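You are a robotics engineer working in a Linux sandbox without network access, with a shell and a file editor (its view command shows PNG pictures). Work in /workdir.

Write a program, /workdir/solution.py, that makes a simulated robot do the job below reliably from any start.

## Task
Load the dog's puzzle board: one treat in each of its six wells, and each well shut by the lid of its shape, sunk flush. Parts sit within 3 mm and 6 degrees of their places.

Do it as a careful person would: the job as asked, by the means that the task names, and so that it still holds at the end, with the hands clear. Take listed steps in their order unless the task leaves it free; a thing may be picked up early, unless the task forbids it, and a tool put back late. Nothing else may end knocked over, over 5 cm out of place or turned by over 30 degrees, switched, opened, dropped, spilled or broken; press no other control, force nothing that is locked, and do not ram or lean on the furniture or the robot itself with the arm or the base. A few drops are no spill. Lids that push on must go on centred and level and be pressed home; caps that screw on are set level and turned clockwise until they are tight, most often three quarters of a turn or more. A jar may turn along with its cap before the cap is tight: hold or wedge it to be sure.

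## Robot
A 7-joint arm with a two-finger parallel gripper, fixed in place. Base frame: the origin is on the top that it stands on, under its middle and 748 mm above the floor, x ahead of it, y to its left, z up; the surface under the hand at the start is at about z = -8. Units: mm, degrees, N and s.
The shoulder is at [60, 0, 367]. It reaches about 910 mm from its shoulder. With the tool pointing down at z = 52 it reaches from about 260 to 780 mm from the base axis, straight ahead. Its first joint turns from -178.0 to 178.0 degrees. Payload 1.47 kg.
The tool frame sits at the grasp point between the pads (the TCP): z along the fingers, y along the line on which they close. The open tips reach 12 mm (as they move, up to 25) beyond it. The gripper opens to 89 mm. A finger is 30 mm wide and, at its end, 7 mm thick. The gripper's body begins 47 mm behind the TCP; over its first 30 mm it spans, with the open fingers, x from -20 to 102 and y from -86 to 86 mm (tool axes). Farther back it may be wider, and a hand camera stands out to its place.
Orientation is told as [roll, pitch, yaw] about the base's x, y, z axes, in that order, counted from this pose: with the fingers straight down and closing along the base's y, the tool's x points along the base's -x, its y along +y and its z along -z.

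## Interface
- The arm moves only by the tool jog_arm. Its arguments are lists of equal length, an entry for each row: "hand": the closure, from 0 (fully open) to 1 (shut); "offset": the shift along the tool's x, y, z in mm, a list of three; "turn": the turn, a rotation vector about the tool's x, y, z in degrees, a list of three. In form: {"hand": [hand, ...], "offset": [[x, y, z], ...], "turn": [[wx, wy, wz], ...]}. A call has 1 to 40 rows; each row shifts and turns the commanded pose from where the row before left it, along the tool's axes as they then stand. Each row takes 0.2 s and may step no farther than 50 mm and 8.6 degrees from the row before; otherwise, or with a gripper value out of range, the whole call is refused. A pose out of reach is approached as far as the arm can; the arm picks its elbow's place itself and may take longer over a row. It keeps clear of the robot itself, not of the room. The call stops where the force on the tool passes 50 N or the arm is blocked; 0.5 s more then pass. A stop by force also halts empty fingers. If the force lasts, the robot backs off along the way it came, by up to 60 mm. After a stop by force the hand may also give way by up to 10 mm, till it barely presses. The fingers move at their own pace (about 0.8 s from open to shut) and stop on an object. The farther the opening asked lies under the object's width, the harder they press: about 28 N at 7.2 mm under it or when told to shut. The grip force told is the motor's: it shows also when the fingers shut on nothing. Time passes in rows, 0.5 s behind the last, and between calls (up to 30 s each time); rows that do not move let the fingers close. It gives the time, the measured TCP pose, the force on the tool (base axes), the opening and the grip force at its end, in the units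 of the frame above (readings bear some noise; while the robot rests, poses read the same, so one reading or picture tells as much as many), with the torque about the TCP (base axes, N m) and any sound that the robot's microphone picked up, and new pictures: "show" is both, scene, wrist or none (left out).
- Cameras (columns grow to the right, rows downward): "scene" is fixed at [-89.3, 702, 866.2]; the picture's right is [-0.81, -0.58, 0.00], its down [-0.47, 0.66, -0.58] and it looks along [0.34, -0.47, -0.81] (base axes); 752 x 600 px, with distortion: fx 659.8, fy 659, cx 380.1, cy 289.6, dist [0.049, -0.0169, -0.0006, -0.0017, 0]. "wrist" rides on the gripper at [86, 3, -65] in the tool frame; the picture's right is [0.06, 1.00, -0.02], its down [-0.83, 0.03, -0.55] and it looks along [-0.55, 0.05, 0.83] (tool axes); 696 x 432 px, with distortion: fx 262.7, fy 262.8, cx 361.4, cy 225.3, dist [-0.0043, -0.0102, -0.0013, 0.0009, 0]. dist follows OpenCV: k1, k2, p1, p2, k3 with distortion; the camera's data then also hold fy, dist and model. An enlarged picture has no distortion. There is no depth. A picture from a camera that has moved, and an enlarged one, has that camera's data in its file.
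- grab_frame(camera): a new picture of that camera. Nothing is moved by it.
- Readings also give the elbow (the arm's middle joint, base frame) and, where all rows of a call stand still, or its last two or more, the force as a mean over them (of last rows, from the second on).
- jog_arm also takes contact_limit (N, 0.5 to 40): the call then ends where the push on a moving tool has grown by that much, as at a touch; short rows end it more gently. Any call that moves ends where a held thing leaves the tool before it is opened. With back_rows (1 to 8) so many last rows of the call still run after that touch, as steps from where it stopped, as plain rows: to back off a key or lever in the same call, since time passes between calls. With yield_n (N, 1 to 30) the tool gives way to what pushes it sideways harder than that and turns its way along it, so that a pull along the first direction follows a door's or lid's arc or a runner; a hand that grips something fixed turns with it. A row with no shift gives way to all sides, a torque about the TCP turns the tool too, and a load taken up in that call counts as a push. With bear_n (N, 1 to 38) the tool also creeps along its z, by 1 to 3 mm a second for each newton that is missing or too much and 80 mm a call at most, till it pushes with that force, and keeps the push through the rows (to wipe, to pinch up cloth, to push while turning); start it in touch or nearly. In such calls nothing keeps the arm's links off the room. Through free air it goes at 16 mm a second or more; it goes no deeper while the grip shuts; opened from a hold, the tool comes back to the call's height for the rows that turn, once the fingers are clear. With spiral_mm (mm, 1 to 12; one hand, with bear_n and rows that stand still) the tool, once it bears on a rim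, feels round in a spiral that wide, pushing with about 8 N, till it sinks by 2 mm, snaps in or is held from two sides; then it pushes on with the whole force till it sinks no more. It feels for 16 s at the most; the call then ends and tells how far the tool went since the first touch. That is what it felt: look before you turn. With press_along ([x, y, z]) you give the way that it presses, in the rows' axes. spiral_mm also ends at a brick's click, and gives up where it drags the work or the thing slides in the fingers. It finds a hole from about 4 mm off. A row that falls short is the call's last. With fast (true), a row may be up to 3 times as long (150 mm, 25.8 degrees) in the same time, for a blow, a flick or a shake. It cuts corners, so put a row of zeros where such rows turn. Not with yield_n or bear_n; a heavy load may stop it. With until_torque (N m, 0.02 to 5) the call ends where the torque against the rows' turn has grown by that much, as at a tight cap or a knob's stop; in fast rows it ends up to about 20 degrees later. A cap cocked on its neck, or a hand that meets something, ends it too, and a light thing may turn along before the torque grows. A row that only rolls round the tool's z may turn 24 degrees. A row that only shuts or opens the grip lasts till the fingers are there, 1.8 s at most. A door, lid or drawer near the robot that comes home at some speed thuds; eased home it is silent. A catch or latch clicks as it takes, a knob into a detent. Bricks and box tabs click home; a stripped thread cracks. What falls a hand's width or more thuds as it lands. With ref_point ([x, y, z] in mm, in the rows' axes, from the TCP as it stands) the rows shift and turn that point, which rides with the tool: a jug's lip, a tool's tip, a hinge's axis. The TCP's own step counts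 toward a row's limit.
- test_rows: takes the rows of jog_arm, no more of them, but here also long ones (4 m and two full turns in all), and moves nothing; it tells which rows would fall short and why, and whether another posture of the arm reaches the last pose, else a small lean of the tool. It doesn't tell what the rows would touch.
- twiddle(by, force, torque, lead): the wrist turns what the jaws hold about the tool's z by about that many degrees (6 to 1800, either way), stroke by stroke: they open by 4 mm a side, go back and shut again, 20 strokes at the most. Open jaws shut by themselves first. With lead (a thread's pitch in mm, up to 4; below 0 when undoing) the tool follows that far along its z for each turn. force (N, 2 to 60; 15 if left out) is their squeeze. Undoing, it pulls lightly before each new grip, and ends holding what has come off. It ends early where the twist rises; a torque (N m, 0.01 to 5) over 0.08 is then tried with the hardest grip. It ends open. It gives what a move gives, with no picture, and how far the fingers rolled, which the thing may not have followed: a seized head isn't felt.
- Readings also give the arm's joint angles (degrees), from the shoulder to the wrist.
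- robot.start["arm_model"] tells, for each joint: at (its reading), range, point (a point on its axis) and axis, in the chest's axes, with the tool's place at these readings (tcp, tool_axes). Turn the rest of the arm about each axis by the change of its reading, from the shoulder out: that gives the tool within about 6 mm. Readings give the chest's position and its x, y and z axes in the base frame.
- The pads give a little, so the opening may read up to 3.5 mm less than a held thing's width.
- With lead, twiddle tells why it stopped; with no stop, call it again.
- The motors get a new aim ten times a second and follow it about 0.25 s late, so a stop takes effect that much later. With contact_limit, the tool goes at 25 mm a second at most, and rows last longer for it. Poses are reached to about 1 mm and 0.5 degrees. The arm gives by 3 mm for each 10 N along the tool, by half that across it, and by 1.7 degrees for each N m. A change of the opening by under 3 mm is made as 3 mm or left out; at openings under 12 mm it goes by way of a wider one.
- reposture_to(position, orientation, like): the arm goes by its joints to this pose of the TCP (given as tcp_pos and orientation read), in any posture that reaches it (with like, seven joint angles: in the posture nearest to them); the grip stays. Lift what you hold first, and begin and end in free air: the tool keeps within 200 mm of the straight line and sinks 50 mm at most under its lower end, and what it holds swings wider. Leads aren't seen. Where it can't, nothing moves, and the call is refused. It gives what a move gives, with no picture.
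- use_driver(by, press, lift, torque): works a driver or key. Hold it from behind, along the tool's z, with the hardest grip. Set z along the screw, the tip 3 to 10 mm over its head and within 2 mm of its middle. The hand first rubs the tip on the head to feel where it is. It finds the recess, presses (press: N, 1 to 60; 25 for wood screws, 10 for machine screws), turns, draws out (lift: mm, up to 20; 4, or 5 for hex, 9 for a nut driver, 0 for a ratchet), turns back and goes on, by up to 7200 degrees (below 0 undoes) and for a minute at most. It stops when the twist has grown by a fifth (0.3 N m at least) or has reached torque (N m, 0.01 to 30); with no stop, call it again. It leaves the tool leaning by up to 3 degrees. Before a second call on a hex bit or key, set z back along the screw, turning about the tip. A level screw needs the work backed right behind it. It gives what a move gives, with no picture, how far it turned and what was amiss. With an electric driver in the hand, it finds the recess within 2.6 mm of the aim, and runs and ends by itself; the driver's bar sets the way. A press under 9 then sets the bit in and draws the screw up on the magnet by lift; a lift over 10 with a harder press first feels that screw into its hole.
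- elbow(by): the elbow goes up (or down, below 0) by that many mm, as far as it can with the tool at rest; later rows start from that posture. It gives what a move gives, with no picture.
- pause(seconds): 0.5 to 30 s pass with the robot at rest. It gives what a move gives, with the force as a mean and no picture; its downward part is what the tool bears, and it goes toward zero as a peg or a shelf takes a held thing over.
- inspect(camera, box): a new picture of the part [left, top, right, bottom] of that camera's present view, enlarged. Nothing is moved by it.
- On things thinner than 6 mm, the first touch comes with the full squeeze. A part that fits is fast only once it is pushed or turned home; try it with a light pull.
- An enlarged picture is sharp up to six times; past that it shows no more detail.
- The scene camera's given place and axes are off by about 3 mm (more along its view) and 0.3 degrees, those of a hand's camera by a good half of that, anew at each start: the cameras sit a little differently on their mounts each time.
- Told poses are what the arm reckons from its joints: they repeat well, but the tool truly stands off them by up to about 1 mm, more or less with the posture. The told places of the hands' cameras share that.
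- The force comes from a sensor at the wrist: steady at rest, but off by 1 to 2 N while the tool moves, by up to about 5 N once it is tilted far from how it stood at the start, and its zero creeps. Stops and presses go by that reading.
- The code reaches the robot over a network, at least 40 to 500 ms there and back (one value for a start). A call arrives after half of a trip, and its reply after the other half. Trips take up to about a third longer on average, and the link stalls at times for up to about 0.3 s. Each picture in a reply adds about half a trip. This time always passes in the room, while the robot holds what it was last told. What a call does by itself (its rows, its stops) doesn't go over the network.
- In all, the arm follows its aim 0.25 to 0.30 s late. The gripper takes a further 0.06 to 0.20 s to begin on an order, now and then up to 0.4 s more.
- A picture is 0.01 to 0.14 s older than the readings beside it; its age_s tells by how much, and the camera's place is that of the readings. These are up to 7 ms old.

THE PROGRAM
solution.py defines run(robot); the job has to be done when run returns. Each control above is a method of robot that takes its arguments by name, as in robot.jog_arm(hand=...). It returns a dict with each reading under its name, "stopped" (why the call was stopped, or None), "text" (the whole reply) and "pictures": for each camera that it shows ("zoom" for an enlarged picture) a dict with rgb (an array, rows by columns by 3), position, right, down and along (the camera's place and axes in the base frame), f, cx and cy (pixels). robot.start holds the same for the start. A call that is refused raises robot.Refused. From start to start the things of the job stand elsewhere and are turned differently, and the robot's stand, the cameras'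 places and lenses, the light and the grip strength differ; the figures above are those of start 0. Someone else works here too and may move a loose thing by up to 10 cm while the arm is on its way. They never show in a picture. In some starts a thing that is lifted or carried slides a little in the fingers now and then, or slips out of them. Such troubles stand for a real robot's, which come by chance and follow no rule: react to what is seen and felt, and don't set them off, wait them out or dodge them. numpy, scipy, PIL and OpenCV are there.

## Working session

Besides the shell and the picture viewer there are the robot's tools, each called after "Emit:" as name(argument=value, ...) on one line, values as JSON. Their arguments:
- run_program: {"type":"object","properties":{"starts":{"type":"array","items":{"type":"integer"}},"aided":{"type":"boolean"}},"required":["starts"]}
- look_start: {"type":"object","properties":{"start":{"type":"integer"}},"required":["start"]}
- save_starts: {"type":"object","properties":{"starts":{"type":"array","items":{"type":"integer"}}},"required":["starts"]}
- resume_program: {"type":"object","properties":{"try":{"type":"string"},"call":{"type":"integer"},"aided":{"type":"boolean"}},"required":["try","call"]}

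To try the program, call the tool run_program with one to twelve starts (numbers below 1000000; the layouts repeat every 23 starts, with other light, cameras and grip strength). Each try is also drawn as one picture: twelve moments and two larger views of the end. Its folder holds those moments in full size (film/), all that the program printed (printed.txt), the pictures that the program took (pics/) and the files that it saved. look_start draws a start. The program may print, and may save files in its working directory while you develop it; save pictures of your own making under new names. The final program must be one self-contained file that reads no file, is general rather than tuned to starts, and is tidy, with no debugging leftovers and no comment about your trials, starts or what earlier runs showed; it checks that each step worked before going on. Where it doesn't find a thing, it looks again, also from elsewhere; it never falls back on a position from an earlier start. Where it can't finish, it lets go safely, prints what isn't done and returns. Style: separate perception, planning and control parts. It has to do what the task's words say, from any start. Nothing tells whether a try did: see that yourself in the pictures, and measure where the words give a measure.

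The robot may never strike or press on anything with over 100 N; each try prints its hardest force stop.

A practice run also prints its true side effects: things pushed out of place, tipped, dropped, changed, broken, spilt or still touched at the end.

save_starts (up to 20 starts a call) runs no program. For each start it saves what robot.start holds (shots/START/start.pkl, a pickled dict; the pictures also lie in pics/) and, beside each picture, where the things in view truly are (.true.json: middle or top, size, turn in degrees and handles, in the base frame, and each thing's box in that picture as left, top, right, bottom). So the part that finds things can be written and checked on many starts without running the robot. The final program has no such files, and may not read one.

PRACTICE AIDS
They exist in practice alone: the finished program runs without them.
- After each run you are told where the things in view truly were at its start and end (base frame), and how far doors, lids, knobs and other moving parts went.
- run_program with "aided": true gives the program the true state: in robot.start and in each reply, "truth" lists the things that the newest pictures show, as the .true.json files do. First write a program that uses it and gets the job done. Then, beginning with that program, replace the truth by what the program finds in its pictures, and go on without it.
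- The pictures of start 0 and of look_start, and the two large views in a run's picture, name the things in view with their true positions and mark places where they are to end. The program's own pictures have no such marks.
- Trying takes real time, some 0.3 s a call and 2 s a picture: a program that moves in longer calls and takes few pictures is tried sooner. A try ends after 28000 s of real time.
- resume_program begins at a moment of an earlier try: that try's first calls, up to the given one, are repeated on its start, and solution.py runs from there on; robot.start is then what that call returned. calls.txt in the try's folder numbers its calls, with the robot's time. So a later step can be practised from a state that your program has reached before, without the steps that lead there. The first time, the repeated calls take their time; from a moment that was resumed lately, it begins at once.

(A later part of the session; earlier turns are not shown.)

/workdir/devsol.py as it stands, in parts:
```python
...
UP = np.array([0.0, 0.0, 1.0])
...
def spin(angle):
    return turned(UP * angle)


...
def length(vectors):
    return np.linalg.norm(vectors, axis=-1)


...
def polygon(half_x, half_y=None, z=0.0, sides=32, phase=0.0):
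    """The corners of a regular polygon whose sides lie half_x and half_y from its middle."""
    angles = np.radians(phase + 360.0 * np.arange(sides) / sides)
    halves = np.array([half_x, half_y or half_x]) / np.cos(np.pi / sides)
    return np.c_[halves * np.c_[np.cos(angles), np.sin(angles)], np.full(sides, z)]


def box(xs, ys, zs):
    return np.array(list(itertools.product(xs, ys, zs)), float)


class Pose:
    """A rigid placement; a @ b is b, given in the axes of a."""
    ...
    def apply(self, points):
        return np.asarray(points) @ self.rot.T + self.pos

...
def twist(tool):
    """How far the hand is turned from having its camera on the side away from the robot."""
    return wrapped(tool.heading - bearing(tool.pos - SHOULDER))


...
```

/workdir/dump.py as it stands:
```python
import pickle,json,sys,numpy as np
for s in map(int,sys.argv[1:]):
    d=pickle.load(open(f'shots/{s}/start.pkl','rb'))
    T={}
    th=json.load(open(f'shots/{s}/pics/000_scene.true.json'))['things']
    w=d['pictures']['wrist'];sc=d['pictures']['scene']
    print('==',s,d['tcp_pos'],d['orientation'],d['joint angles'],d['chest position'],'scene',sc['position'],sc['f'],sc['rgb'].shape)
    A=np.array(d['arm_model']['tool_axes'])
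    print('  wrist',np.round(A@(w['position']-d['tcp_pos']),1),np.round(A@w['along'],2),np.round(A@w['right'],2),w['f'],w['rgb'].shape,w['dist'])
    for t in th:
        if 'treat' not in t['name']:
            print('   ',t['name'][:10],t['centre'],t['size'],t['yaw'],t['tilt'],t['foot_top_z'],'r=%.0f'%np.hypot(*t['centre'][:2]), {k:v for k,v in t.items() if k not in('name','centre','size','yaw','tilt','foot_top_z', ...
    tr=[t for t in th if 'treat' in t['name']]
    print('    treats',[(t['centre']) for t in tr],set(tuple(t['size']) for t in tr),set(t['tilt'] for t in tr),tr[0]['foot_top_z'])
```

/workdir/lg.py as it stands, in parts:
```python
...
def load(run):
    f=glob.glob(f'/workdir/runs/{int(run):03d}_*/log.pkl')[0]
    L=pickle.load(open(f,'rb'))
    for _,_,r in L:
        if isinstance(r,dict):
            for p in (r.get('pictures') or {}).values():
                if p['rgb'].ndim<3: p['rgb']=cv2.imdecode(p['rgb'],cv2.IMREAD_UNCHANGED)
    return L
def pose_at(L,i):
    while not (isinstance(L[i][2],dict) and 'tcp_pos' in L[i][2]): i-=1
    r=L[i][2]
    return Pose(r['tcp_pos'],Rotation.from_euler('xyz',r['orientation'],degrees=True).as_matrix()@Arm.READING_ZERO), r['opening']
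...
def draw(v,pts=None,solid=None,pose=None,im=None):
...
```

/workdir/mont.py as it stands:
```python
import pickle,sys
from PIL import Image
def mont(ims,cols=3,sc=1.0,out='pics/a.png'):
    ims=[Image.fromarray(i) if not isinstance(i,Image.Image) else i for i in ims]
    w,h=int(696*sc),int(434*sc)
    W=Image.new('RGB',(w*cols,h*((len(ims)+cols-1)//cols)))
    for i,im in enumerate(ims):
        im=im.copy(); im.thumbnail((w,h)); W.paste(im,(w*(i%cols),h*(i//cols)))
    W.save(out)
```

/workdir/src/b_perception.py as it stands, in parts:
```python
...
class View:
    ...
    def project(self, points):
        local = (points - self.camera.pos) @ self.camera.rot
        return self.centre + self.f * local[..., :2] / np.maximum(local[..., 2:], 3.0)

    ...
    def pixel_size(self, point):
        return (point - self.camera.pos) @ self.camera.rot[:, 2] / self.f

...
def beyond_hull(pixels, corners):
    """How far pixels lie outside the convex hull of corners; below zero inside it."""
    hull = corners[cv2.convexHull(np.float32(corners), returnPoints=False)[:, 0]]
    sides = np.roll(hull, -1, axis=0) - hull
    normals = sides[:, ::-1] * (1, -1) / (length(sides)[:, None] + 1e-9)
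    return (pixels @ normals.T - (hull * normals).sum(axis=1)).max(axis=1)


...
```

View /workdir/pics/a.png

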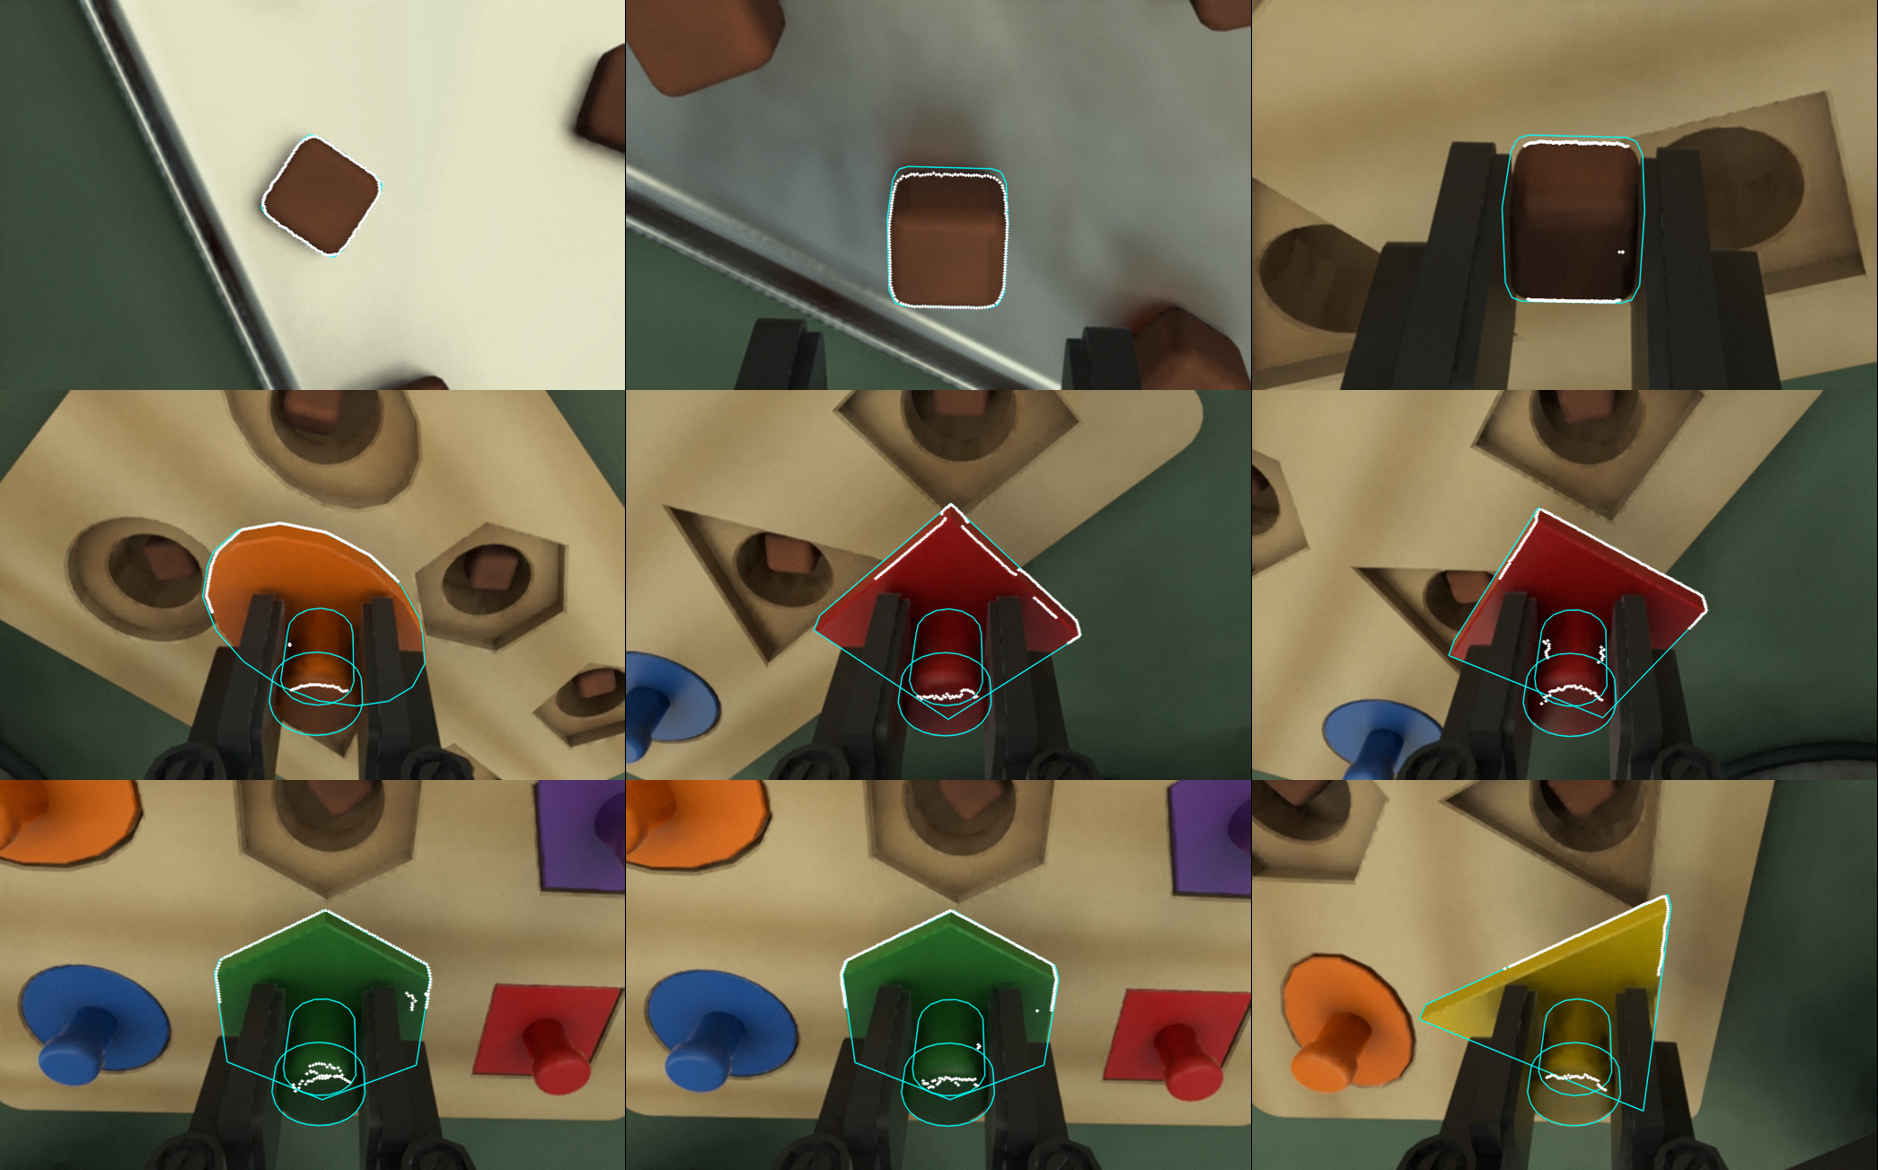

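```bash
cd /workdir; cat > t3.py <<'E'
from lg import *
import sys
L=load(sys.argv[1])
for i in range(int(sys.argv[2]),min(len(L),int(sys.argv[3]))):
    n,kw,r=L[i]
    if isinstance(r,dict) and 'tcp_pos' in r and n!='grab_frame':
        p,_=pose_at(L,i)
        print(i,n[:4],len(kw.get('hand',[])),{k:v for k,v in kw.items() if k not in('hand','offset','turn','like','position','orientation')},f"t={r['t']}",p.pos,f"tw={twist(p):.0f} lean={180-p.tilt:.0f}",np.round(r['joint angles']).astype(int),np.int32(r['elbow']),r['opening'],r['ft_force'],'STOP' if r['stopped'] else '')
    elif isinstance(r,str): print(i,n,r)
E
python3 t3.py 6 0 140 | awk '$3>3 || $2!="jog_"'
cat > t4.py <<'E'
from lg import *
rec=pickle.load(open('rec.pkl','rb'))
ids=(30,47,70,90,107,123); k=.9326
def solid(q):
    w,r,a,h1,b,h2,H=q
    out=[]
    for inset,z in ((a,0),(0.3*a,0.3*h1),(0,h1),(0,H-h2),(0.3*b,H-0.3*h2),(b,H)):
        c=w/2-r; rr=r-inset
        for p in box((-c,c),(-c,c),(z,)): out.append(p+polygon(max(rr,.01),sides=16)+np.sign(p)*(1,1,0)*min(rr,0))
    return np.vstack(out)*k
def res(x):
    S=solid(x[:7]); o=[]
    for j,i in enumerate(ids):
        _,s,g,p,m=rec[i]; d=x[8+3*j:11+3*j]
        P=Pose([p.pos[0]+d[0],p.pos[1]+d[1],x[7]],spin(p.heading+d[2]))
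        for v,ol in s: o.append(v.pixel_size(P.pos)*beyond_hull(ol,v.project(P.apply(S))))
    return np.r_[np.concatenate(o),(x[7]+5.6)*3]
r=least_squares(res,np.r_[19,3,2,2,2,2,17,-5.6,np.zeros(18)],loss='soft_l1',f_scale=.3)
print(r.x[:8],np.abs(r.fun).mean())
E
python3 t4.py
```

```text
0 star 0 {} t=0.0 [529.6  65.7 244.6] tw=172 lean=0 [ -67   40   86  120  -46   65 -140] [ 182 -158  586] 88.7 [0.0, 0.0, 0.0] 
1 repo 0 {} t=3.7 [529.1  65.7 245.1] tw=-0 lean=0 [  7   6   1 124   0  50   0] [144  11 651] 88.7 [0.0, 0.1, -0.2] 
2 jog_ 8 {} t=6.2 [524.9  65.4 429.8] tw=-0 lean=28 [  7 -22   1 133   0  41   0] [ -2  -7 657] 88.7 [-0.4, -1.8, 0.2] 
4 jog_ 12 {} t=11.0 [ 458.1 -249.8  429.7] tw=0 lean=28 [-16 -23 -15 132  -9  42   6] [ -8   4 656] 88.7 [-0.2, -1.6, 0.1] 
6 jog_ 21 {} t=17.6 [374.6 349.1 429.9] tw=0 lean=28 [ 29 -23  17 132  11  42  -8] [ -7 -20 656] 88.7 [0.1, -0.8, 0.2] 
8 jog_ 12 {} t=22.3 [ 75.5 469.2 429.4] tw=-0 lean=28 [ 52 -26  31 132  22  44 -16] [-15 -54 650] 88.7 [0.5, 0.7, 0.0] 
10 jog_ 39 {} t=32.5 [ 205.1 -446.4  428.2] tw=0 lean=28 [-40 -25 -28 132 -19  44  14] [-19  34 652] 88.7 [-0.2, -0.7, -0.1] 
12 jog_ 30 {} t=41.1 [250.9 191.5 265.8] tw=-36 lean=24 [ 36 -59  26 175   8  44  40] [-138 -116  557] 88.7 [0.1, -1.2, 0.1] 
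15 jog_ 8 {} t=47.0 [335.1 161.1  81.5] tw=-30 lean=0 [  6  10  21 159 -16  12  42] [157  28 646] 0.0 [0.3, 0.3, -0.1] 
18 jog_ 12 {} t=54.9 [318.3 225.8 156.6] tw=-113 lean=0 [ 11  -5  31 155   5  29 110] [ 72  29 663] 88.7 [0.3, 0.3, -0.3] 
20 jog_ 17 {} t=59.9 [347.7 224.8 246.8] tw=-0 lean=0 [ 23 -14  15 146   5  48  -4] [ 33   4 663] 88.7 [0.0, 0.3, -0.1] 
22 jog_ 6 {} t=62.7 [296.7 184.5 131.5] tw=-0 lean=0 [ 23  -7  16 164   5  23  -3] [ 69  19 663] 88.7 [0.1, 0.3, -0.1] 
24 jog_ 17 {} t=67.7 [341.5 195.3 156.8] tw=113 lean=0 [  29   -4    6  155    1   29 -114] [ 83  19 663] 88.7 [0.1, 0.3, -0.1] 
26 jog_ 11 {} t=71.9 [ 92.  353.5 129.4] tw=51 lean=24 [  53    2   30  156   70   19 -119] [ 72  60 658] 88.4 [0.7, 2.0, -0.3] 
29 jog_ 8 {} t=76.4 [ 57.  388.4  66.9] tw=13 lean=1 [103  20 -10 145  12  15 -21] [ 34 149 624] 27.2 [0.1, 0.2, -0.3] 
36 jog_ 15 {} t=88.5 [359.4 142.8  99.7] tw=4 lean=0 [ 68   8 -39 157  19  18 -18] [122  65 651] 16.7 [-0.1, 0.5, -0.3] 
43 jog_ 13 {} t=100.5 [ 92.2 320.5 122.5] tw=-1 lean=24 [ 125    5  -34  151  161   -1 -153] [ 45  73 655] 88.7 [0.4, 0.7, 0.0] 
46 jog_ 6 {} t=104.8 [103.1 372.1  66.9] tw=-15 lean=0 [  58   40   36  118  138  -35 -125] [152 205 562] 27.2 [0.1, 0.5, -0.1] 
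52 jog_ 14 {} t=115.1 [296.5  97.5 100.9] tw=-22 lean=0 [   1   17   27  143  160  -23 -135] [190  26 633] 16.7 [0.0, 0.3, -0.2] 
59 jog_ 17 {} t=127.9 [ 14.2 365.7 122.1] tw=-18 lean=24 [ 62  21  56 156  75 -31 -44] [ 83 136 631] 88.4 [0.2, 0.3, 0.2] 
61 jog_ 14 {} t=133.0 [247.8 197.  260. ] tw=-54 lean=24 [ 34 -13  35 144 157 -42 -88] [ 21  10 662] 88.4 [-0.2, -1.3, -0.1] 
64 jog_ 14 {} t=138.5 [  7.  410.7 122.6] tw=-17 lean=24 [ 67  26  50 145  81 -31 -56] [ 84 160 616] 88.4 [0.4, 0.6, -0.1] 
65 reposture_to it found no way there; nothing moved
66 reposture_to it found no way there; nothing moved
69 jog_ 8 {} t=143.8 [ 19.5 461.1  66.6] tw=-53 lean=0 [ 64  60  50  95 124 -53 -85] [141 262 483] 27.5 [-0.1, 0.1, -0.1] 
75 jog_ 15 {} t=154.2 [288.8 221.5 100.1] tw=-44 lean=0 [  7  31  48 132 137 -34 -92] [234  59 601] 16.7 [0.0, 0.3, -0.3] 
82 jog_ 8 {} t=164.6 [248.4 197.4 259.6] tw=-53 lean=24 [  14  -18   50  143  167  -41 -100] [ -5  26 655] 88.4 [-0.5, -1.4, -0.1] 
83 repo 0 {} t=172.3 [248.3 197.2 259.8] tw=-54 lean=24 [ 80 -48 -19 168 -44  59  97] [  45 -183  601] 88.4 [-0.3, -1.5, -0.1] 
86 jog_ 13 {} t=177.5 [ 81.8 420.4 122.5] tw=-51 lean=24 [ 96  12  -8 144 -64  19 114] [ 54 112 643] 88.4 [-0.1, -0.7, 0.0] 
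89 jog_ 7 {} t=181.8 [126.4 450.4  67.3] tw=-71 lean=0 [ 71  28   9 131 -11  22  80] [111 175 602] 27.2 [0.3, 0.1, -0.2] 
96 jog_ 13 {} t=193.2 [230.7 155.1 101.5] tw=-42 lean=0 [ 41 -10   2 177   2  13  41] [ 60   2 664] 16.7 [0.0, 0.2, -0.3] 
103 jog_ 14 {} t=205.1 [ 50.4 402.  122.3] tw=-34 lean=24 [ 65  10  24 148 -86  16 113] [ 84 100 645] 88.7 [0.1, -0.3, 0.0] 
106 jog_ 11 {} t=210.2 [ 82.9 443.8  66.1] tw=31 lean=0 [ 41  36  42 130 -49  31   4] [191 162 579] 27.5 [0.1, 0.0, -0.1] 
112 jog_ 11 {} t=219.9 [251.2 241.6 100.8] tw=23 lean=0 [ -4   5  53 161 -14  16 -13] [119  36 656] 16.7 [-0.1, 0.3, -0.2] 
119 jog_ 10 {} t=231.2 [ 30.  366.2 122.4] tw=16 lean=24 [ 56   9  26 165 -30 -16  -1] [ 95  91 648] 88.7 [0.5, 1.3, -0.2] 
122 jog_ 6 {} t=235.5 [ 15.1 416.2  66.1] tw=29 lean=0 [ 61  28  30 137 -38  23  -2] [123 168 604] 27.5 [0.1, 0.2, -0.4] 
128 jog_ 17 {} t=246.3 [167.5 250.8 100.6] tw=-52 lean=0 [ 46  -2  22 169   3  14  50] [ 70  40 661] 16.7 [0.0, 0.5, -0.1] 
135 jog_ 7 {} t=256.5 [247.6 197.9 260.6] tw=-53 lean=24 [ 30 -54  36 170  10  47  57] [-139  -79  574] 88.7 [-0.3, -1.3, 0.0] 
138 jog_ 13 {} t=261.8 [513.3  79.  128.3] tw=-50 lean=24 [-113  -25  129  142  -12   10   72] [156 124 619] 88.7 [-0.3, -1.1, -0.1] 
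139 repo 0 {} t=266.2 [513.3  78.9 128. ] tw=-50 lean=24 [ 54  20 -41 141 -33  12  89] [168  92 628] 88.7 [-0.3, -1.0, -0.1] 
[18.34  3.51  0.46  8.5   6.57 -4.59 10.47 -5.59] 0.5024267188422736
```

```bash
cd /workdir; cat > t4.py <<'E'
from lg import *
rec=pickle.load(open('rec.pkl','rb'))
ids=(30,47,70,90,107,123); k=.9326
def solid(q):
    w,rounding,H=q
    half = w / 2 - rounding
    corners = box((-half, half), (-half, half), (rounding, H - rounding))
    ways = box((0, 1), (0, 1), (0, 1))[1:]
    outward = box((-1, 1), (-1, 1), (-1, 1))[:, None] * ways / length(ways)[:, None]
    return ((corners[:, None] + rounding * outward).reshape(-1, 3)-UP*H/2) * k
def res(x):
    S=solid(x[:3]); o=[]
    for j,i in enumerate(ids):
        _,s,g,p,m=rec[i]; d=x[4+3*j:7+3*j]
        P=Pose([p.pos[0]+d[0],p.pos[1]+d[1],x[3]],spin(p.heading+d[2]))
        for v,ol in s: o.append(v.pixel_size(P.pos)*beyond_hull(ol,v.project(P.apply(S))))
    return np.concatenate(o)
r=least_squares(res,np.r_[19,3,17,2.4,np.zeros(18)],loss='soft_l1',f_scale=.3,diff_step=None)
print(r.x[:4],np.abs(r.fun).mean())
L=load(6); print([(j['range']) for j in L[0][2]['arm_model']['joints']] if isinstance(L[0][2]['arm_model'],dict) else L[0][2]['arm_model'])
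E
python3 t4.py; python3 dump.py 1 2 3 4 5 6 7 8 9 10 11 | head -170
```

```text
[18.53  3.15 18.62  1.8 ] 0.48629185236698746
== 1 [483.5, 19.8, 254.3] [0.1, -0.1, 0.0] [-87.4, 39.0, 98.2, 130.4, -43.7, 64.0, -144.3] [-0.1, -0.0, 366.9] scene [ 963.5 -776.3  675.1] 651.6 (600, 752, 3)
  wrist [ 87.6  -1.  -65.2] [-0.53 -0.06  0.85] [0.04 1.   0.09] 200.3 (432, 696, 3) [-0.0519  0.0187  0.0013  0.      0.    ]
    dog puzzle [371.0, -93.0, 15.0] [331.0, 224.0, 41.0] 135.0 0 [-5.0, 35.0] r=382 {}
    round lid [633.0, -90.0, 13.0] [62.0, 62.0, 36.0] -63.0 0 [-5.0, 31.0] r=639 {}
    triangular [536.0, 170.0, 13.0] [80.0, 69.0, 36.0] -35.0 0 [-5.0, 31.0] r=562 {}
    square lid [539.0, 13.0, 13.0] [56.0, 56.0, 36.0] 48.0 0 [-5.0, 31.0] r=539 {}
    oval lid [611.0, 58.0, 13.0] [75.0, 51.0, 36.0] 63.0 0 [-5.0, 31.0] r=614 {}
    hexagonal  [848.0, 37.0, 13.0] [60.0, 69.0, 36.0] -78.0 0 [-5.0, 31.0] r=849 {}
    pentagonal [717.0, -223.0, 13.0] [65.0, 62.0, 36.0] 135.0 0 [-5.0, 31.0] r=751 {}
    treats [[147.0, -305.0, 7.0], [156.0, -345.0, 7.0], [94.0, -408.0, 7.0], [220.0, -354.0, 7.0], [188.0, -368.0, 7.0], [141.0, -400.0, 7.0]] {(20.0, 20.0, 18.0)} {0} [-2.0, 17.0]
== 2 [460.6, 41.8, 287.6] [0.0, 0.0, 0.0] [84.8, -35.3, -70.4, 132.2, -36.5, 66.2, -144.9] [-0.1, 0.2, 367.0] scene [ -38.4  785.4 1208.1] 816.5 (600, 752, 3)
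  wrist [ 93.7   4.3 -70.7] [-0.51 -0.05  0.86] [-0.01  1.    0.05] 203.4 (432, 696, 3) [-0.0034  0.0159  0.0003 -0.0002  0.    ]
    dog puzzle [409.0, 26.0, 14.0] [313.0, 212.0, 38.0] 47.0 0 [-5.0, 34.0] r=410 {}
    round lid [801.0, -199.0, 12.0] [59.0, 59.0, 34.0] 157.0 0 [-5.0, 30.0] r=825 {}
    triangular [737.0, 195.0, 12.0] [75.0, 65.0, 34.0] -169.0 0 [-5.0, 30.0] r=762 {}
    square lid [703.0, -33.0, 12.0] [53.0, 53.0, 34.0] -129.0 0 [-5.0, 30.0] r=704 {}
    oval lid [514.0, -173.0, 12.0] [71.0, 49.0, 34.0] 143.0 0 [-5.0, 30.0] r=542 {}
    hexagonal  [582.0, -123.0, 12.0] [57.0, 65.0, 34.0] -155.0 0 [-5.0, 30.0] r=595 {}
    pentagonal [692.0, -147.0, 12.0] [62.0, 59.0, 34.0] 125.0 0 [-5.0, 30.0] r=707 {}
    treats [[317.0, 358.0, 8.0], [227.0, 344.0, 8.0], [182.0, 314.0, 8.0], [337.0, 300.0, 8.0], [235.0, 289.0, 8.0], [198.0, 274.0, 8.0], [252.0, 309.0, 1.0]] {(202.0, 123.0, 12.0), (19.0, 19.0, 17.0)} {0} [-1.0, 16.0]
== 3 [286.1, -214.3, 265.0] [0.1, 0.0, 0.3] [-48.9, -27.1, 5.3, 153.2, 3.0, 53.9, 133.7] [0.2, -0.1, 367.1] scene [ 674.7 -776.7  648.8] 514.3 (600, 752, 3)
  wrist [ 85.7   5.3 -65.7] [-0.49  0.04  0.87] [-0.05  1.   -0.07] 176.6 (432, 696, 3) [-0.0641  0.0118  0.0019  0.0012  0.    ]
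    dog puzzle [399.0, 25.0, 9.0] [298.0, 202.0, 37.0] -111.0 0 [-9.0, 27.0] r=400 {}
    round lid [571.0, 392.0, 7.0] [56.0, 56.0, 33.0] -104.0 0 [-9.0, 23.0] r=693 {}
    triangular [301.0, 343.0, 7.0] [72.0, 62.0, 33.0] 17.0 0 [-9.0, 23.0] r=456 {}
    square lid [776.0, 246.0, 7.0] [50.0, 50.0, 33.0] -95.0 0 [-9.0, 23.0] r=814 {}
    oval lid [647.0, 164.0, 7.0] [68.0, 46.0, 33.0] 161.0 0 [-9.0, 23.0] r=667 {}
    hexagonal  [463.0, 210.0, 7.0] [54.0, 62.0, 33.0] -84.0 0 [-9.0, 23.0] r=508 {}
    pentagonal [280.0, 257.0, 7.0] [59.0, 56.0, 33.0] -106.0 0 [-9.0, 23.0] r=380 {}
    treats [[218.0, -245.0, 3.0], [202.0, -302.0, 3.0], [170.0, -321.0, 3.0], [260.0, -243.0, 3.0], [244.0, -285.0, 3.0], [202.0, -353.0, 3.0], [222.0, -293.0, -3.0]] {(18.0, 18.0, 16.0), (178.0, 134.0, 13.0)} {0} [-5.0, 11.0]
== 4 [459.6, 54.5, 288.9] [0.0, 0.0, 0.0] [86.2, -34.6, -70.1, 132.1, -35.8, 65.9, -143.6] [0.2, 0.1, 366.9] scene [ 512.5 -109.8 1127.4] 816.5 (600, 752, 3)
  wrist [ 91.5   1.3 -66.2] [-0.57 -0.04  0.82] [-0.07  1.   -0.  ] 235.0 (432, 696, 3) [-0.0191 -0.0033 -0.     -0.0007  0.    ]
    dog puzzle [476.0, -3.0, 10.0] [288.0, 195.0, 35.0] 101.0 0 [-8.0, 27.0] r=476 {}
    round lid [735.0, 179.0, 8.0] [54.0, 54.0, 32.0] -96.0 0 [-8.0, 24.0] r=756 {}
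    triangular [395.0, 343.0, 8.0] [69.0, 60.0, 32.0] 59.0 0 [-8.0, 24.0] r=523 {}
    square lid [565.0, 252.0, 8.0] [48.0, 48.0, 32.0] 23.0 0 [-8.0, 24.0] r=619 {}
    oval lid [771.0, 318.0, 8.0] [66.0, 45.0, 32.0] -117.0 0 [-8.0, 24.0] r=834 {}
    hexagonal  [606.0, 338.0, 8.0] [52.0, 60.0, 32.0] 142.0 0 [-8.0, 24.0] r=694 {}
    pentagonal [659.0, 211.0, 8.0] [57.0, 54.0, 32.0] -158.0 0 [-8.0, 24.0] r=692 {}
    treats [[266.0, -148.0, 4.0], [233.0, -166.0, 4.0], [199.0, -220.0, 4.0], [294.0, -212.0, 4.0], [273.0, -249.0, 4.0], [225.0, -246.0, 4.0], [258.0, -205.0, -2.0]] {(18.0, 18.0, 16.0), (177.0, 138.0, 13.0)} {0} [-4.0, 12.0]
== 5 [296.2, -430.7, 245.3] [0.0, 0.0, 0.0] [-57.0, 9.5, -4.4, 119.5, 0.9, 51.0, 118.0] [0.1, 0.0, 366.9] scene [1009.  -242.2  841.1] 707.9 (600, 752, 3)
  wrist [ 92.6  -4.8 -70.9] [-0.5   0.01  0.87] [0.02 1.   0.01] 217.1 (432, 696, 3) [-0.0431  0.0061  0.0004 -0.0001  0.    ]
    dog puzzle [506.0, -159.0, 10.0] [288.0, 195.0, 35.0] -26.0 0 [-7.0, 28.0] r=530 {}
    round lid [412.0, 278.0, 8.0] [54.0, 54.0, 32.0] -97.0 0 [-7.0, 24.0] r=497 {}
    triangular [317.0, 39.0, 8.0] [69.0, 60.0, 32.0] 48.0 0 [-7.0, 24.0] r=319 {}
    square lid [426.0, 130.0, 8.0] [48.0, 48.0, 32.0] 23.0 0 [-7.0, 24.0] r=445 {}
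    oval lid [522.0, 147.0, 8.0] [66.0, 45.0, 32.0] 87.0 0 [-7.0, 24.0] r=542 {}
    hexagonal  [270.0, 232.0, 8.0] [52.0, 60.0, 32.0] 169.0 0 [-7.0, 24.0] r=356 {}
    pentagonal [275.0, 312.0, 8.0] [57.0, 54.0, 32.0] -144.0 0 [-7.0, 24.0] r=416 {}
    treats [[356.0, -411.0, 4.0], [358.0, -450.0, 4.0], [348.0, -526.0, 4.0], [410.0, -394.0, 4.0], [406.0, -456.0, 4.0], [413.0, -507.0, 4.0], [379.0, -466.0, -1.0]] {(18.0, 18.0, 16.0), (180.0, 134.0, 12.0)} {0} [-3.0, 12.0]
== 6 [309.4, -239.8, 335.2] [0.0, 0.0, 0.0] [-49.2, -24.5, 4.7, 139.2, 2.2, 65.2, 134.2] [0.0, 0.0, 367.1] scene [1209.3  182.5  667.2] 672.5 (600, 752, 3)
  wrist [ 87.7   5.7 -69. ] [-0.56 -0.    0.83] [-0.06  1.   -0.04] 199.4 (432, 696, 3) [-0.0128  0.0056 -0.0009 -0.0014  0.    ]
    dog puzzle [433.0, -85.0, 19.0] [323.0, 219.0, 40.0] 116.0 0 [-1.0, 38.0] r=441 {}
    round lid [344.0, -376.0, 16.0] [60.0, 60.0, 35.0] 27.0 0 [-1.0, 34.0] r=510 {}
    triangular [617.0, -382.0, 16.0] [78.0, 67.0, 35.0] 72.0 0 [-1.0, 34.0] r=726 {}
    square lid [672.0, -58.0, 16.0] [54.0, 54.0, 35.0] -14.0 0 [-1.0, 34.0] r=674 {}
    oval lid [481.0, -495.0, 16.0] [74.0, 50.0, 35.0] 10.0 0 [-1.0, 34.0] r=690 {}
    hexagonal  [490.0, -326.0, 16.0] [58.0, 67.0, 35.0] 145.0 0 [-1.0, 34.0] r=589 {}
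    pentagonal [775.0, -329.0, 16.0] [64.0, 61.0, 35.0] -122.0 0 [-1.0, 34.0] r=842 {}
    treats [[366.0, 196.0, 11.0], [325.0, 220.0, 11.0], [273.0, 244.0, 11.0], [334.0, 162.0, 11.0], [293.0, 154.0, 11.0], [242.0, 167.0, 11.0]] {(20.0, 20.0, 18.0)} {0} [3.0, 20.0]
== 7 [457.2, 199.8, 312.5] [0.0, 0.0, 0.0] [22.1, -3.8, 4.5, 123.7, 0.4, 60.1, -153.6] [0.2, 0.0, 366.8] scene [ 737.3 -660.4  838.7] 644.8 (600, 752, 3)
  wrist [ 89.2   4.9 -65.6] [-0.52  0.04  0.85] [-0.02  1.   -0.06] 220.7 (432, 696, 3) [ 0.0088 -0.007  -0.0002  0.0013  0.    ]
    dog puzzle [501.0, 44.0, 18.0] [303.0, 205.0, 37.0] 156.0 0 [-1.0, 36.0] r=503 {}
    round lid [882.0, 123.0, 16.0] [57.0, 57.0, 33.0] -112.0 0 [-1.0, 33.0] r=891 {}
    triangular [551.0, 281.0, 16.0] [73.0, 63.0, 33.0] -156.0 0 [-1.0, 33.0] r=619 {}
    square lid [734.0, -10.0, 16.0] [51.0, 51.0, 33.0] 164.0 0 [-1.0, 33.0] r=734 {}
    oval lid [796.0, 270.0, 16.0] [69.0, 47.0, 33.0] -2.0 0 [-1.0, 33.0] r=841 {}
    hexagonal  [653.0, 155.0, 16.0] [55.0, 63.0, 33.0] 169.0 0 [-1.0, 33.0] r=671 {}
    pentagonal [688.0, 260.0, 16.0] [60.0, 57.0, 33.0] -160.0 0 [-1.0, 33.0] r=735 {}
    treats [[306.0, -87.0, 12.0], [242.0, -144.0, 12.0], [194.0, -174.0, 12.0], [328.0, -167.0, 12.0], [285.0, -164.0, 12.0], [241.0, -204.0, 12.0]] {(19.0, 19.0, 17.0)} {0} [3.0, 20.0]
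== 8 [40.0, 414.2, 320.7] [0.0, 0.0, 0.0] [86.6, -10.0, 5.8, 128.7, 1.2, 61.2, -88.2] [-0.0, -0.0, 367.1] scene [ 641.5 -135.4  846.3] 607.6 (600, 752, 3)
  wrist [ 91.6   5.4 -66. ] [-0.57  0.    0.82] [-0.07  1.   -0.05] 184.0 (432, 696, 3) [ 0.0022 -0.0029 -0.0016 -0.0008  0.    ]
    dog puzzle [155.0, 348.0, 18.0] [328.0, 222.0, 40.0] -54.0 0 [-2.0, 38.0] r=381 {}
    round lid [-118.0, 581.0, 16.0] [61.0, 61.0, 36.0] 106.0 0 [-2.0, 34.0] r=593 {}
    triangular [279.0, 731.0, 16.0] [79.0, 68.0, 36.0] -17.0 0 [-2.0, 34.0] r=782 {}
    square lid [43.0, 546.0, 16.0] [55.0, 55.0, 36.0] 3.0 0 [-2.0, 34.0] r=548 {}
    oval lid [-110.0, 464.0, 16.0] [75.0, 51.0, 36.0] 66.0 0 [-2.0, 34.0] r=477 {}
    hexagonal  [-140.0, 284.0, 16.0] [59.0, 68.0, 36.0] 64.0 0 [-2.0, 34.0] r=317 {}
    pentagonal [107.0, 648.0, 16.0] [65.0, 62.0, 36.0] -119.0 0 [-2.0, 34.0] r=657 {}
    treats [[318.0, 170.0, 11.0], [357.0, 96.0, 11.0], [395.0, 60.0, 11.0], [385.0, 164.0, 11.0], [425.0, 116.0, 11.0], [430.0, 71.0, 11.0]] {(20.0, 20.0, 18.0)} {0} [2.0, 20.0]
== 9 [446.2, 124.1, 317.9] [0.0, 0.0, -0.1] [94.0, -33.7, -66.1, 128.9, -32.7, 69.7, -135.3] [-0.2, -0.1, 367.0] scene [ 223.8 -590.3  915. ] 700.7 (600, 752, 3)
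  wrist [ 86.    1.1 -70.3] [-0.54 -0.01  0.84] [-0.    1.    0.01] 188.1 (432, 696, 3) [0.0093 0.0021 0.0007 0.0012 0.    ]
    dog puzzle [464.0, -67.0, 11.0] [303.0, 205.0, 37.0] -56.0 0 [-8.0, 29.0] r=469 {}
    round lid [593.0, 236.0, 9.0] [57.0, 57.0, 33.0] 81.0 0 [-8.0, 26.0] r=638 {}
    triangular [398.0, 312.0, 9.0] [73.0, 63.0, 33.0] 166.0 0 [-8.0, 26.0] r=506 {}
    square lid [671.0, 133.0, 9.0] [51.0, 51.0, 33.0] 23.0 0 [-8.0, 26.0] r=684 {}
    oval lid [708.0, -39.0, 9.0] [69.0, 47.0, 33.0] -163.0 0 [-8.0, 26.0] r=709 {}
    hexagonal  [596.0, 80.0, 9.0] [55.0, 63.0, 33.0] 29.0 0 [-8.0, 26.0] r=601 {}
    pentagonal [758.0, 195.0, 9.0] [60.0, 57.0, 33.0] 147.0 0 [-8.0, 26.0] r=783 {}
    treats [[184.0, -240.0, 4.0], [197.0, -275.0, 4.0], [154.0, -299.0, 4.0], [236.0, -240.0, 4.0], [241.0, -299.0, 4.0], [205.0, -328.0, 4.0]] {(19.0, 19.0, 17.0)} {0} [-4.0, 13.0]
== 10 [454.2, -91.1, 345.1] [-0.1, 0.0, 0.1] [-100.1, -50.7, 65.9, 124.1, 45.1, 84.6, 129.1] [0.1, 0.1, 367.0] scene [1157.9 -277.   729.5] 675.1 (600, 752, 3)
  wrist [ 86.6   1.1 -66.7] [-0.57  0.02  0.82] [-0.04  1.   -0.05] 181.4 (432, 696, 3) [ 0.0004  0.008   0.0012 -0.0018  0.    ]
    dog puzzle [305.0, -216.0, 18.0] [326.0, 221.0, 40.0] -157.0 0 [-2.0, 38.0] r=374 {}
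    round lid [562.0, -297.0, 16.0] [61.0, 61.0, 36.0] 30.0 0 [-2.0, 34.0] r=636 {}
    triangular [359.0, -661.0, 16.0] [78.0, 68.0, 36.0] -161.0 0 [-2.0, 34.0] r=752 {}
    square lid [417.0, -467.0, 16.0] [55.0, 55.0, 36.0] -112.0 0 [-2.0, 34.0] r=626 {}
    oval lid [224.0, -461.0, 16.0] [74.0, 51.0, 36.0] 52.0 0 [-2.0, 34.0] r=513 {}
    hexagonal  [638.0, -527.0, 16.0] [59.0, 68.0, 36.0] 151.0 0 [-2.0, 34.0] r=828 {}
    pentagonal [261.0, -561.0, 16.0] [64.0, 61.0, 36.0] -157.0 0 [-2.0, 34.0] r=619 {}
    treats [[381.0, 68.0, 11.0], [356.0, 137.0, 11.0], [353.0, 191.0, 11.0], [291.0, 73.0, 11.0], [308.0, 121.0, 11.0], [294.0, 184.0, 11.0], [336.0, 122.0, 4.0]] {(20.0, 20.0, 18.0), (180.0, 128.0, 12.0)} {0} [2.0, 20.0]
== 11 [455.1, -83.2, 338.7] [0.1, 0.0, -0.1] [-98.9, -50.7, 66.5, 124.9, 45.5, 83.8, 130.3] [-0.0, -0.0, 367.0] scene [1308.1  217.8  539.9] 769.9 (600, 752, 3)
  wrist [ 92.    5.7 -69. ] [-0.51 -0.01  0.86] [0.01 1.   0.02] 289.6 (432, 696, 3) [-0.032  -0.0097 -0.0013  0.0002  0.    ]
    dog puzzle [362.0, 123.0, 18.0] [306.0, 207.0, 38.0] 144.0 0 [-1.0, 37.0] r=382 {}
    round lid [685.0, 366.0, 16.0] [57.0, 57.0, 34.0] -120.0 0 [-1.0, 33.0] r=777 {}
    triangular [722.0, 180.0, 16.0] [74.0, 64.0, 34.0] -56.0 0 [-1.0, 33.0] r=744 {}
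    square lid [763.0, 294.0, 16.0] [51.0, 51.0, 34.0] 67.0 0 [-1.0, 33.0] r=818 {}
    oval lid [490.0, 245.0, 16.0] [70.0, 47.0, 34.0] -119.0 0 [-1.0, 33.0] r=548 {}
    hexagonal  [542.0, 368.0, 16.0] [55.0, 64.0, 34.0] 41.0 0 [-1.0, 33.0] r=655 {}
    pentagonal [510.0, 505.0, 16.0] [60.0, 57.0, 34.0] 1.0 0 [-1.0, 33.0] r=718 {}
    treats [[315.0, -114.0, 12.0], [247.0, -180.0, 12.0], [224.0, -212.0, 12.0], [345.0, -144.0, 12.0], [299.0, -182.0, 12.0], [263.0, -240.0, 12.0], [286.0, -179.0, 5.0]] {(181.0, 126.0, 12.0), (19.0, 19.0, 17.0)} {0} [3.0, 20.0]Traceback (most recent call last):
  File "/workdir/t4.py", line 20, in <module>
    L=load(6); print([(j['range']) for j in L[0][2]['arm_model']['joints']] if isinstance(L[0][2]['arm_model'],dict) else L[0][2]['arm_model'])
                                            ~~~~~~~~~~~~~~~~~~~~^^^^^^^^^^
KeyError: 'joints'
```

```bash
cd /workdir; cat > t4.py <<'E'
from lg import *
rec=pickle.load(open('rec.pkl','rb'))
ids=(30,47,70,90,107,123); k=.9326
def solid(q):
    w0,w1,w2,w3,r,h1,h2=q; H=17
    out=[]
    for w,z in ((w0,0),(w1,h1),(w2,H-h2),(w3,H)):
        c=w/2-r
        for p in box((-c,c),(-c,c),(z-H/2,)): out.append(p+polygon(r,sides=16))
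    return np.vstack(out)*k
def poses(x):
    for j,i in enumerate(ids):
        _,s,g,p,m=rec[i]; d=x[8+3*j:11+3*j]
        yield s,Pose([p.pos[0]+d[0],p.pos[1]+d[1],x[7]],spin(p.heading+d[2]))
def res(x):
    S=solid(x[:7]); o=[]
    for s,P in poses(x):
        for v,ol in s: o.append(v.pixel_size(P.pos)*beyond_hull(ol,v.project(P.apply(S))))
    return np.concatenate(o)
x0=np.r_[15,19,18,13,2.5,3,3,2.4,np.zeros(18)]
r=least_squares(lambda x:np.r_[res(x),.3*(x-x0)],x0,loss='soft_l1',f_scale=.3)
print(r.x[:8],np.abs(r.fun).mean())
mont([draw(v,ol,[solid(r.x[:7])],P) for s,P in poses(r.x) for v,ol in s][:6],3,.9)
L=load(6); print(L[0][2]['arm_model'])
E
python3 t4.py
```

```text
[15.   17.94 18.34 10.58  3.51 -3.11  5.11  5.31] 0.4746838499666902
{'at': [-67.35, 40.45, 85.77, 120.17, -45.52, 64.9, -139.45], 'range': [[-175.0, 175.0], [-116.0, 118.0], [-175.0, 175.0], [-3.0, 181.0], [-175.0, 175.0], [-95.0, 178.0], [-175.0, 175.0]], 'point': [[60.0, 0.0, 0.0], [60.0, 0.0, 0.0], [133.2, -175.4, 223.0], [182.7, -158.0, 220.5], [472.0, 16.2, 124.4], [472.0, 16.2, 124.4], [529.8, 65.7, 27.4]], 'axis': [[0.0, 0.0, 1.0], [0.9229, 0.385, 0.0], [0.2498, -0.5988, 0.761], [-0.2241, 0.7288, 0.647], [0.6888, 0.5881, -0.4239], [-0.6489, 0.7609, 0.0012], [-0.0005, 0.0011, -1.0]], 'slides': [False, False, False, False, False, False, False], 'tcp': [529.7, 65.8, -122.4], 'tool_axes': [[-1.0, 0.0016, 0.0005], [0.0016, 1.0, 0.0011], [-0.0005, 0.0011, -1.0]]}
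```

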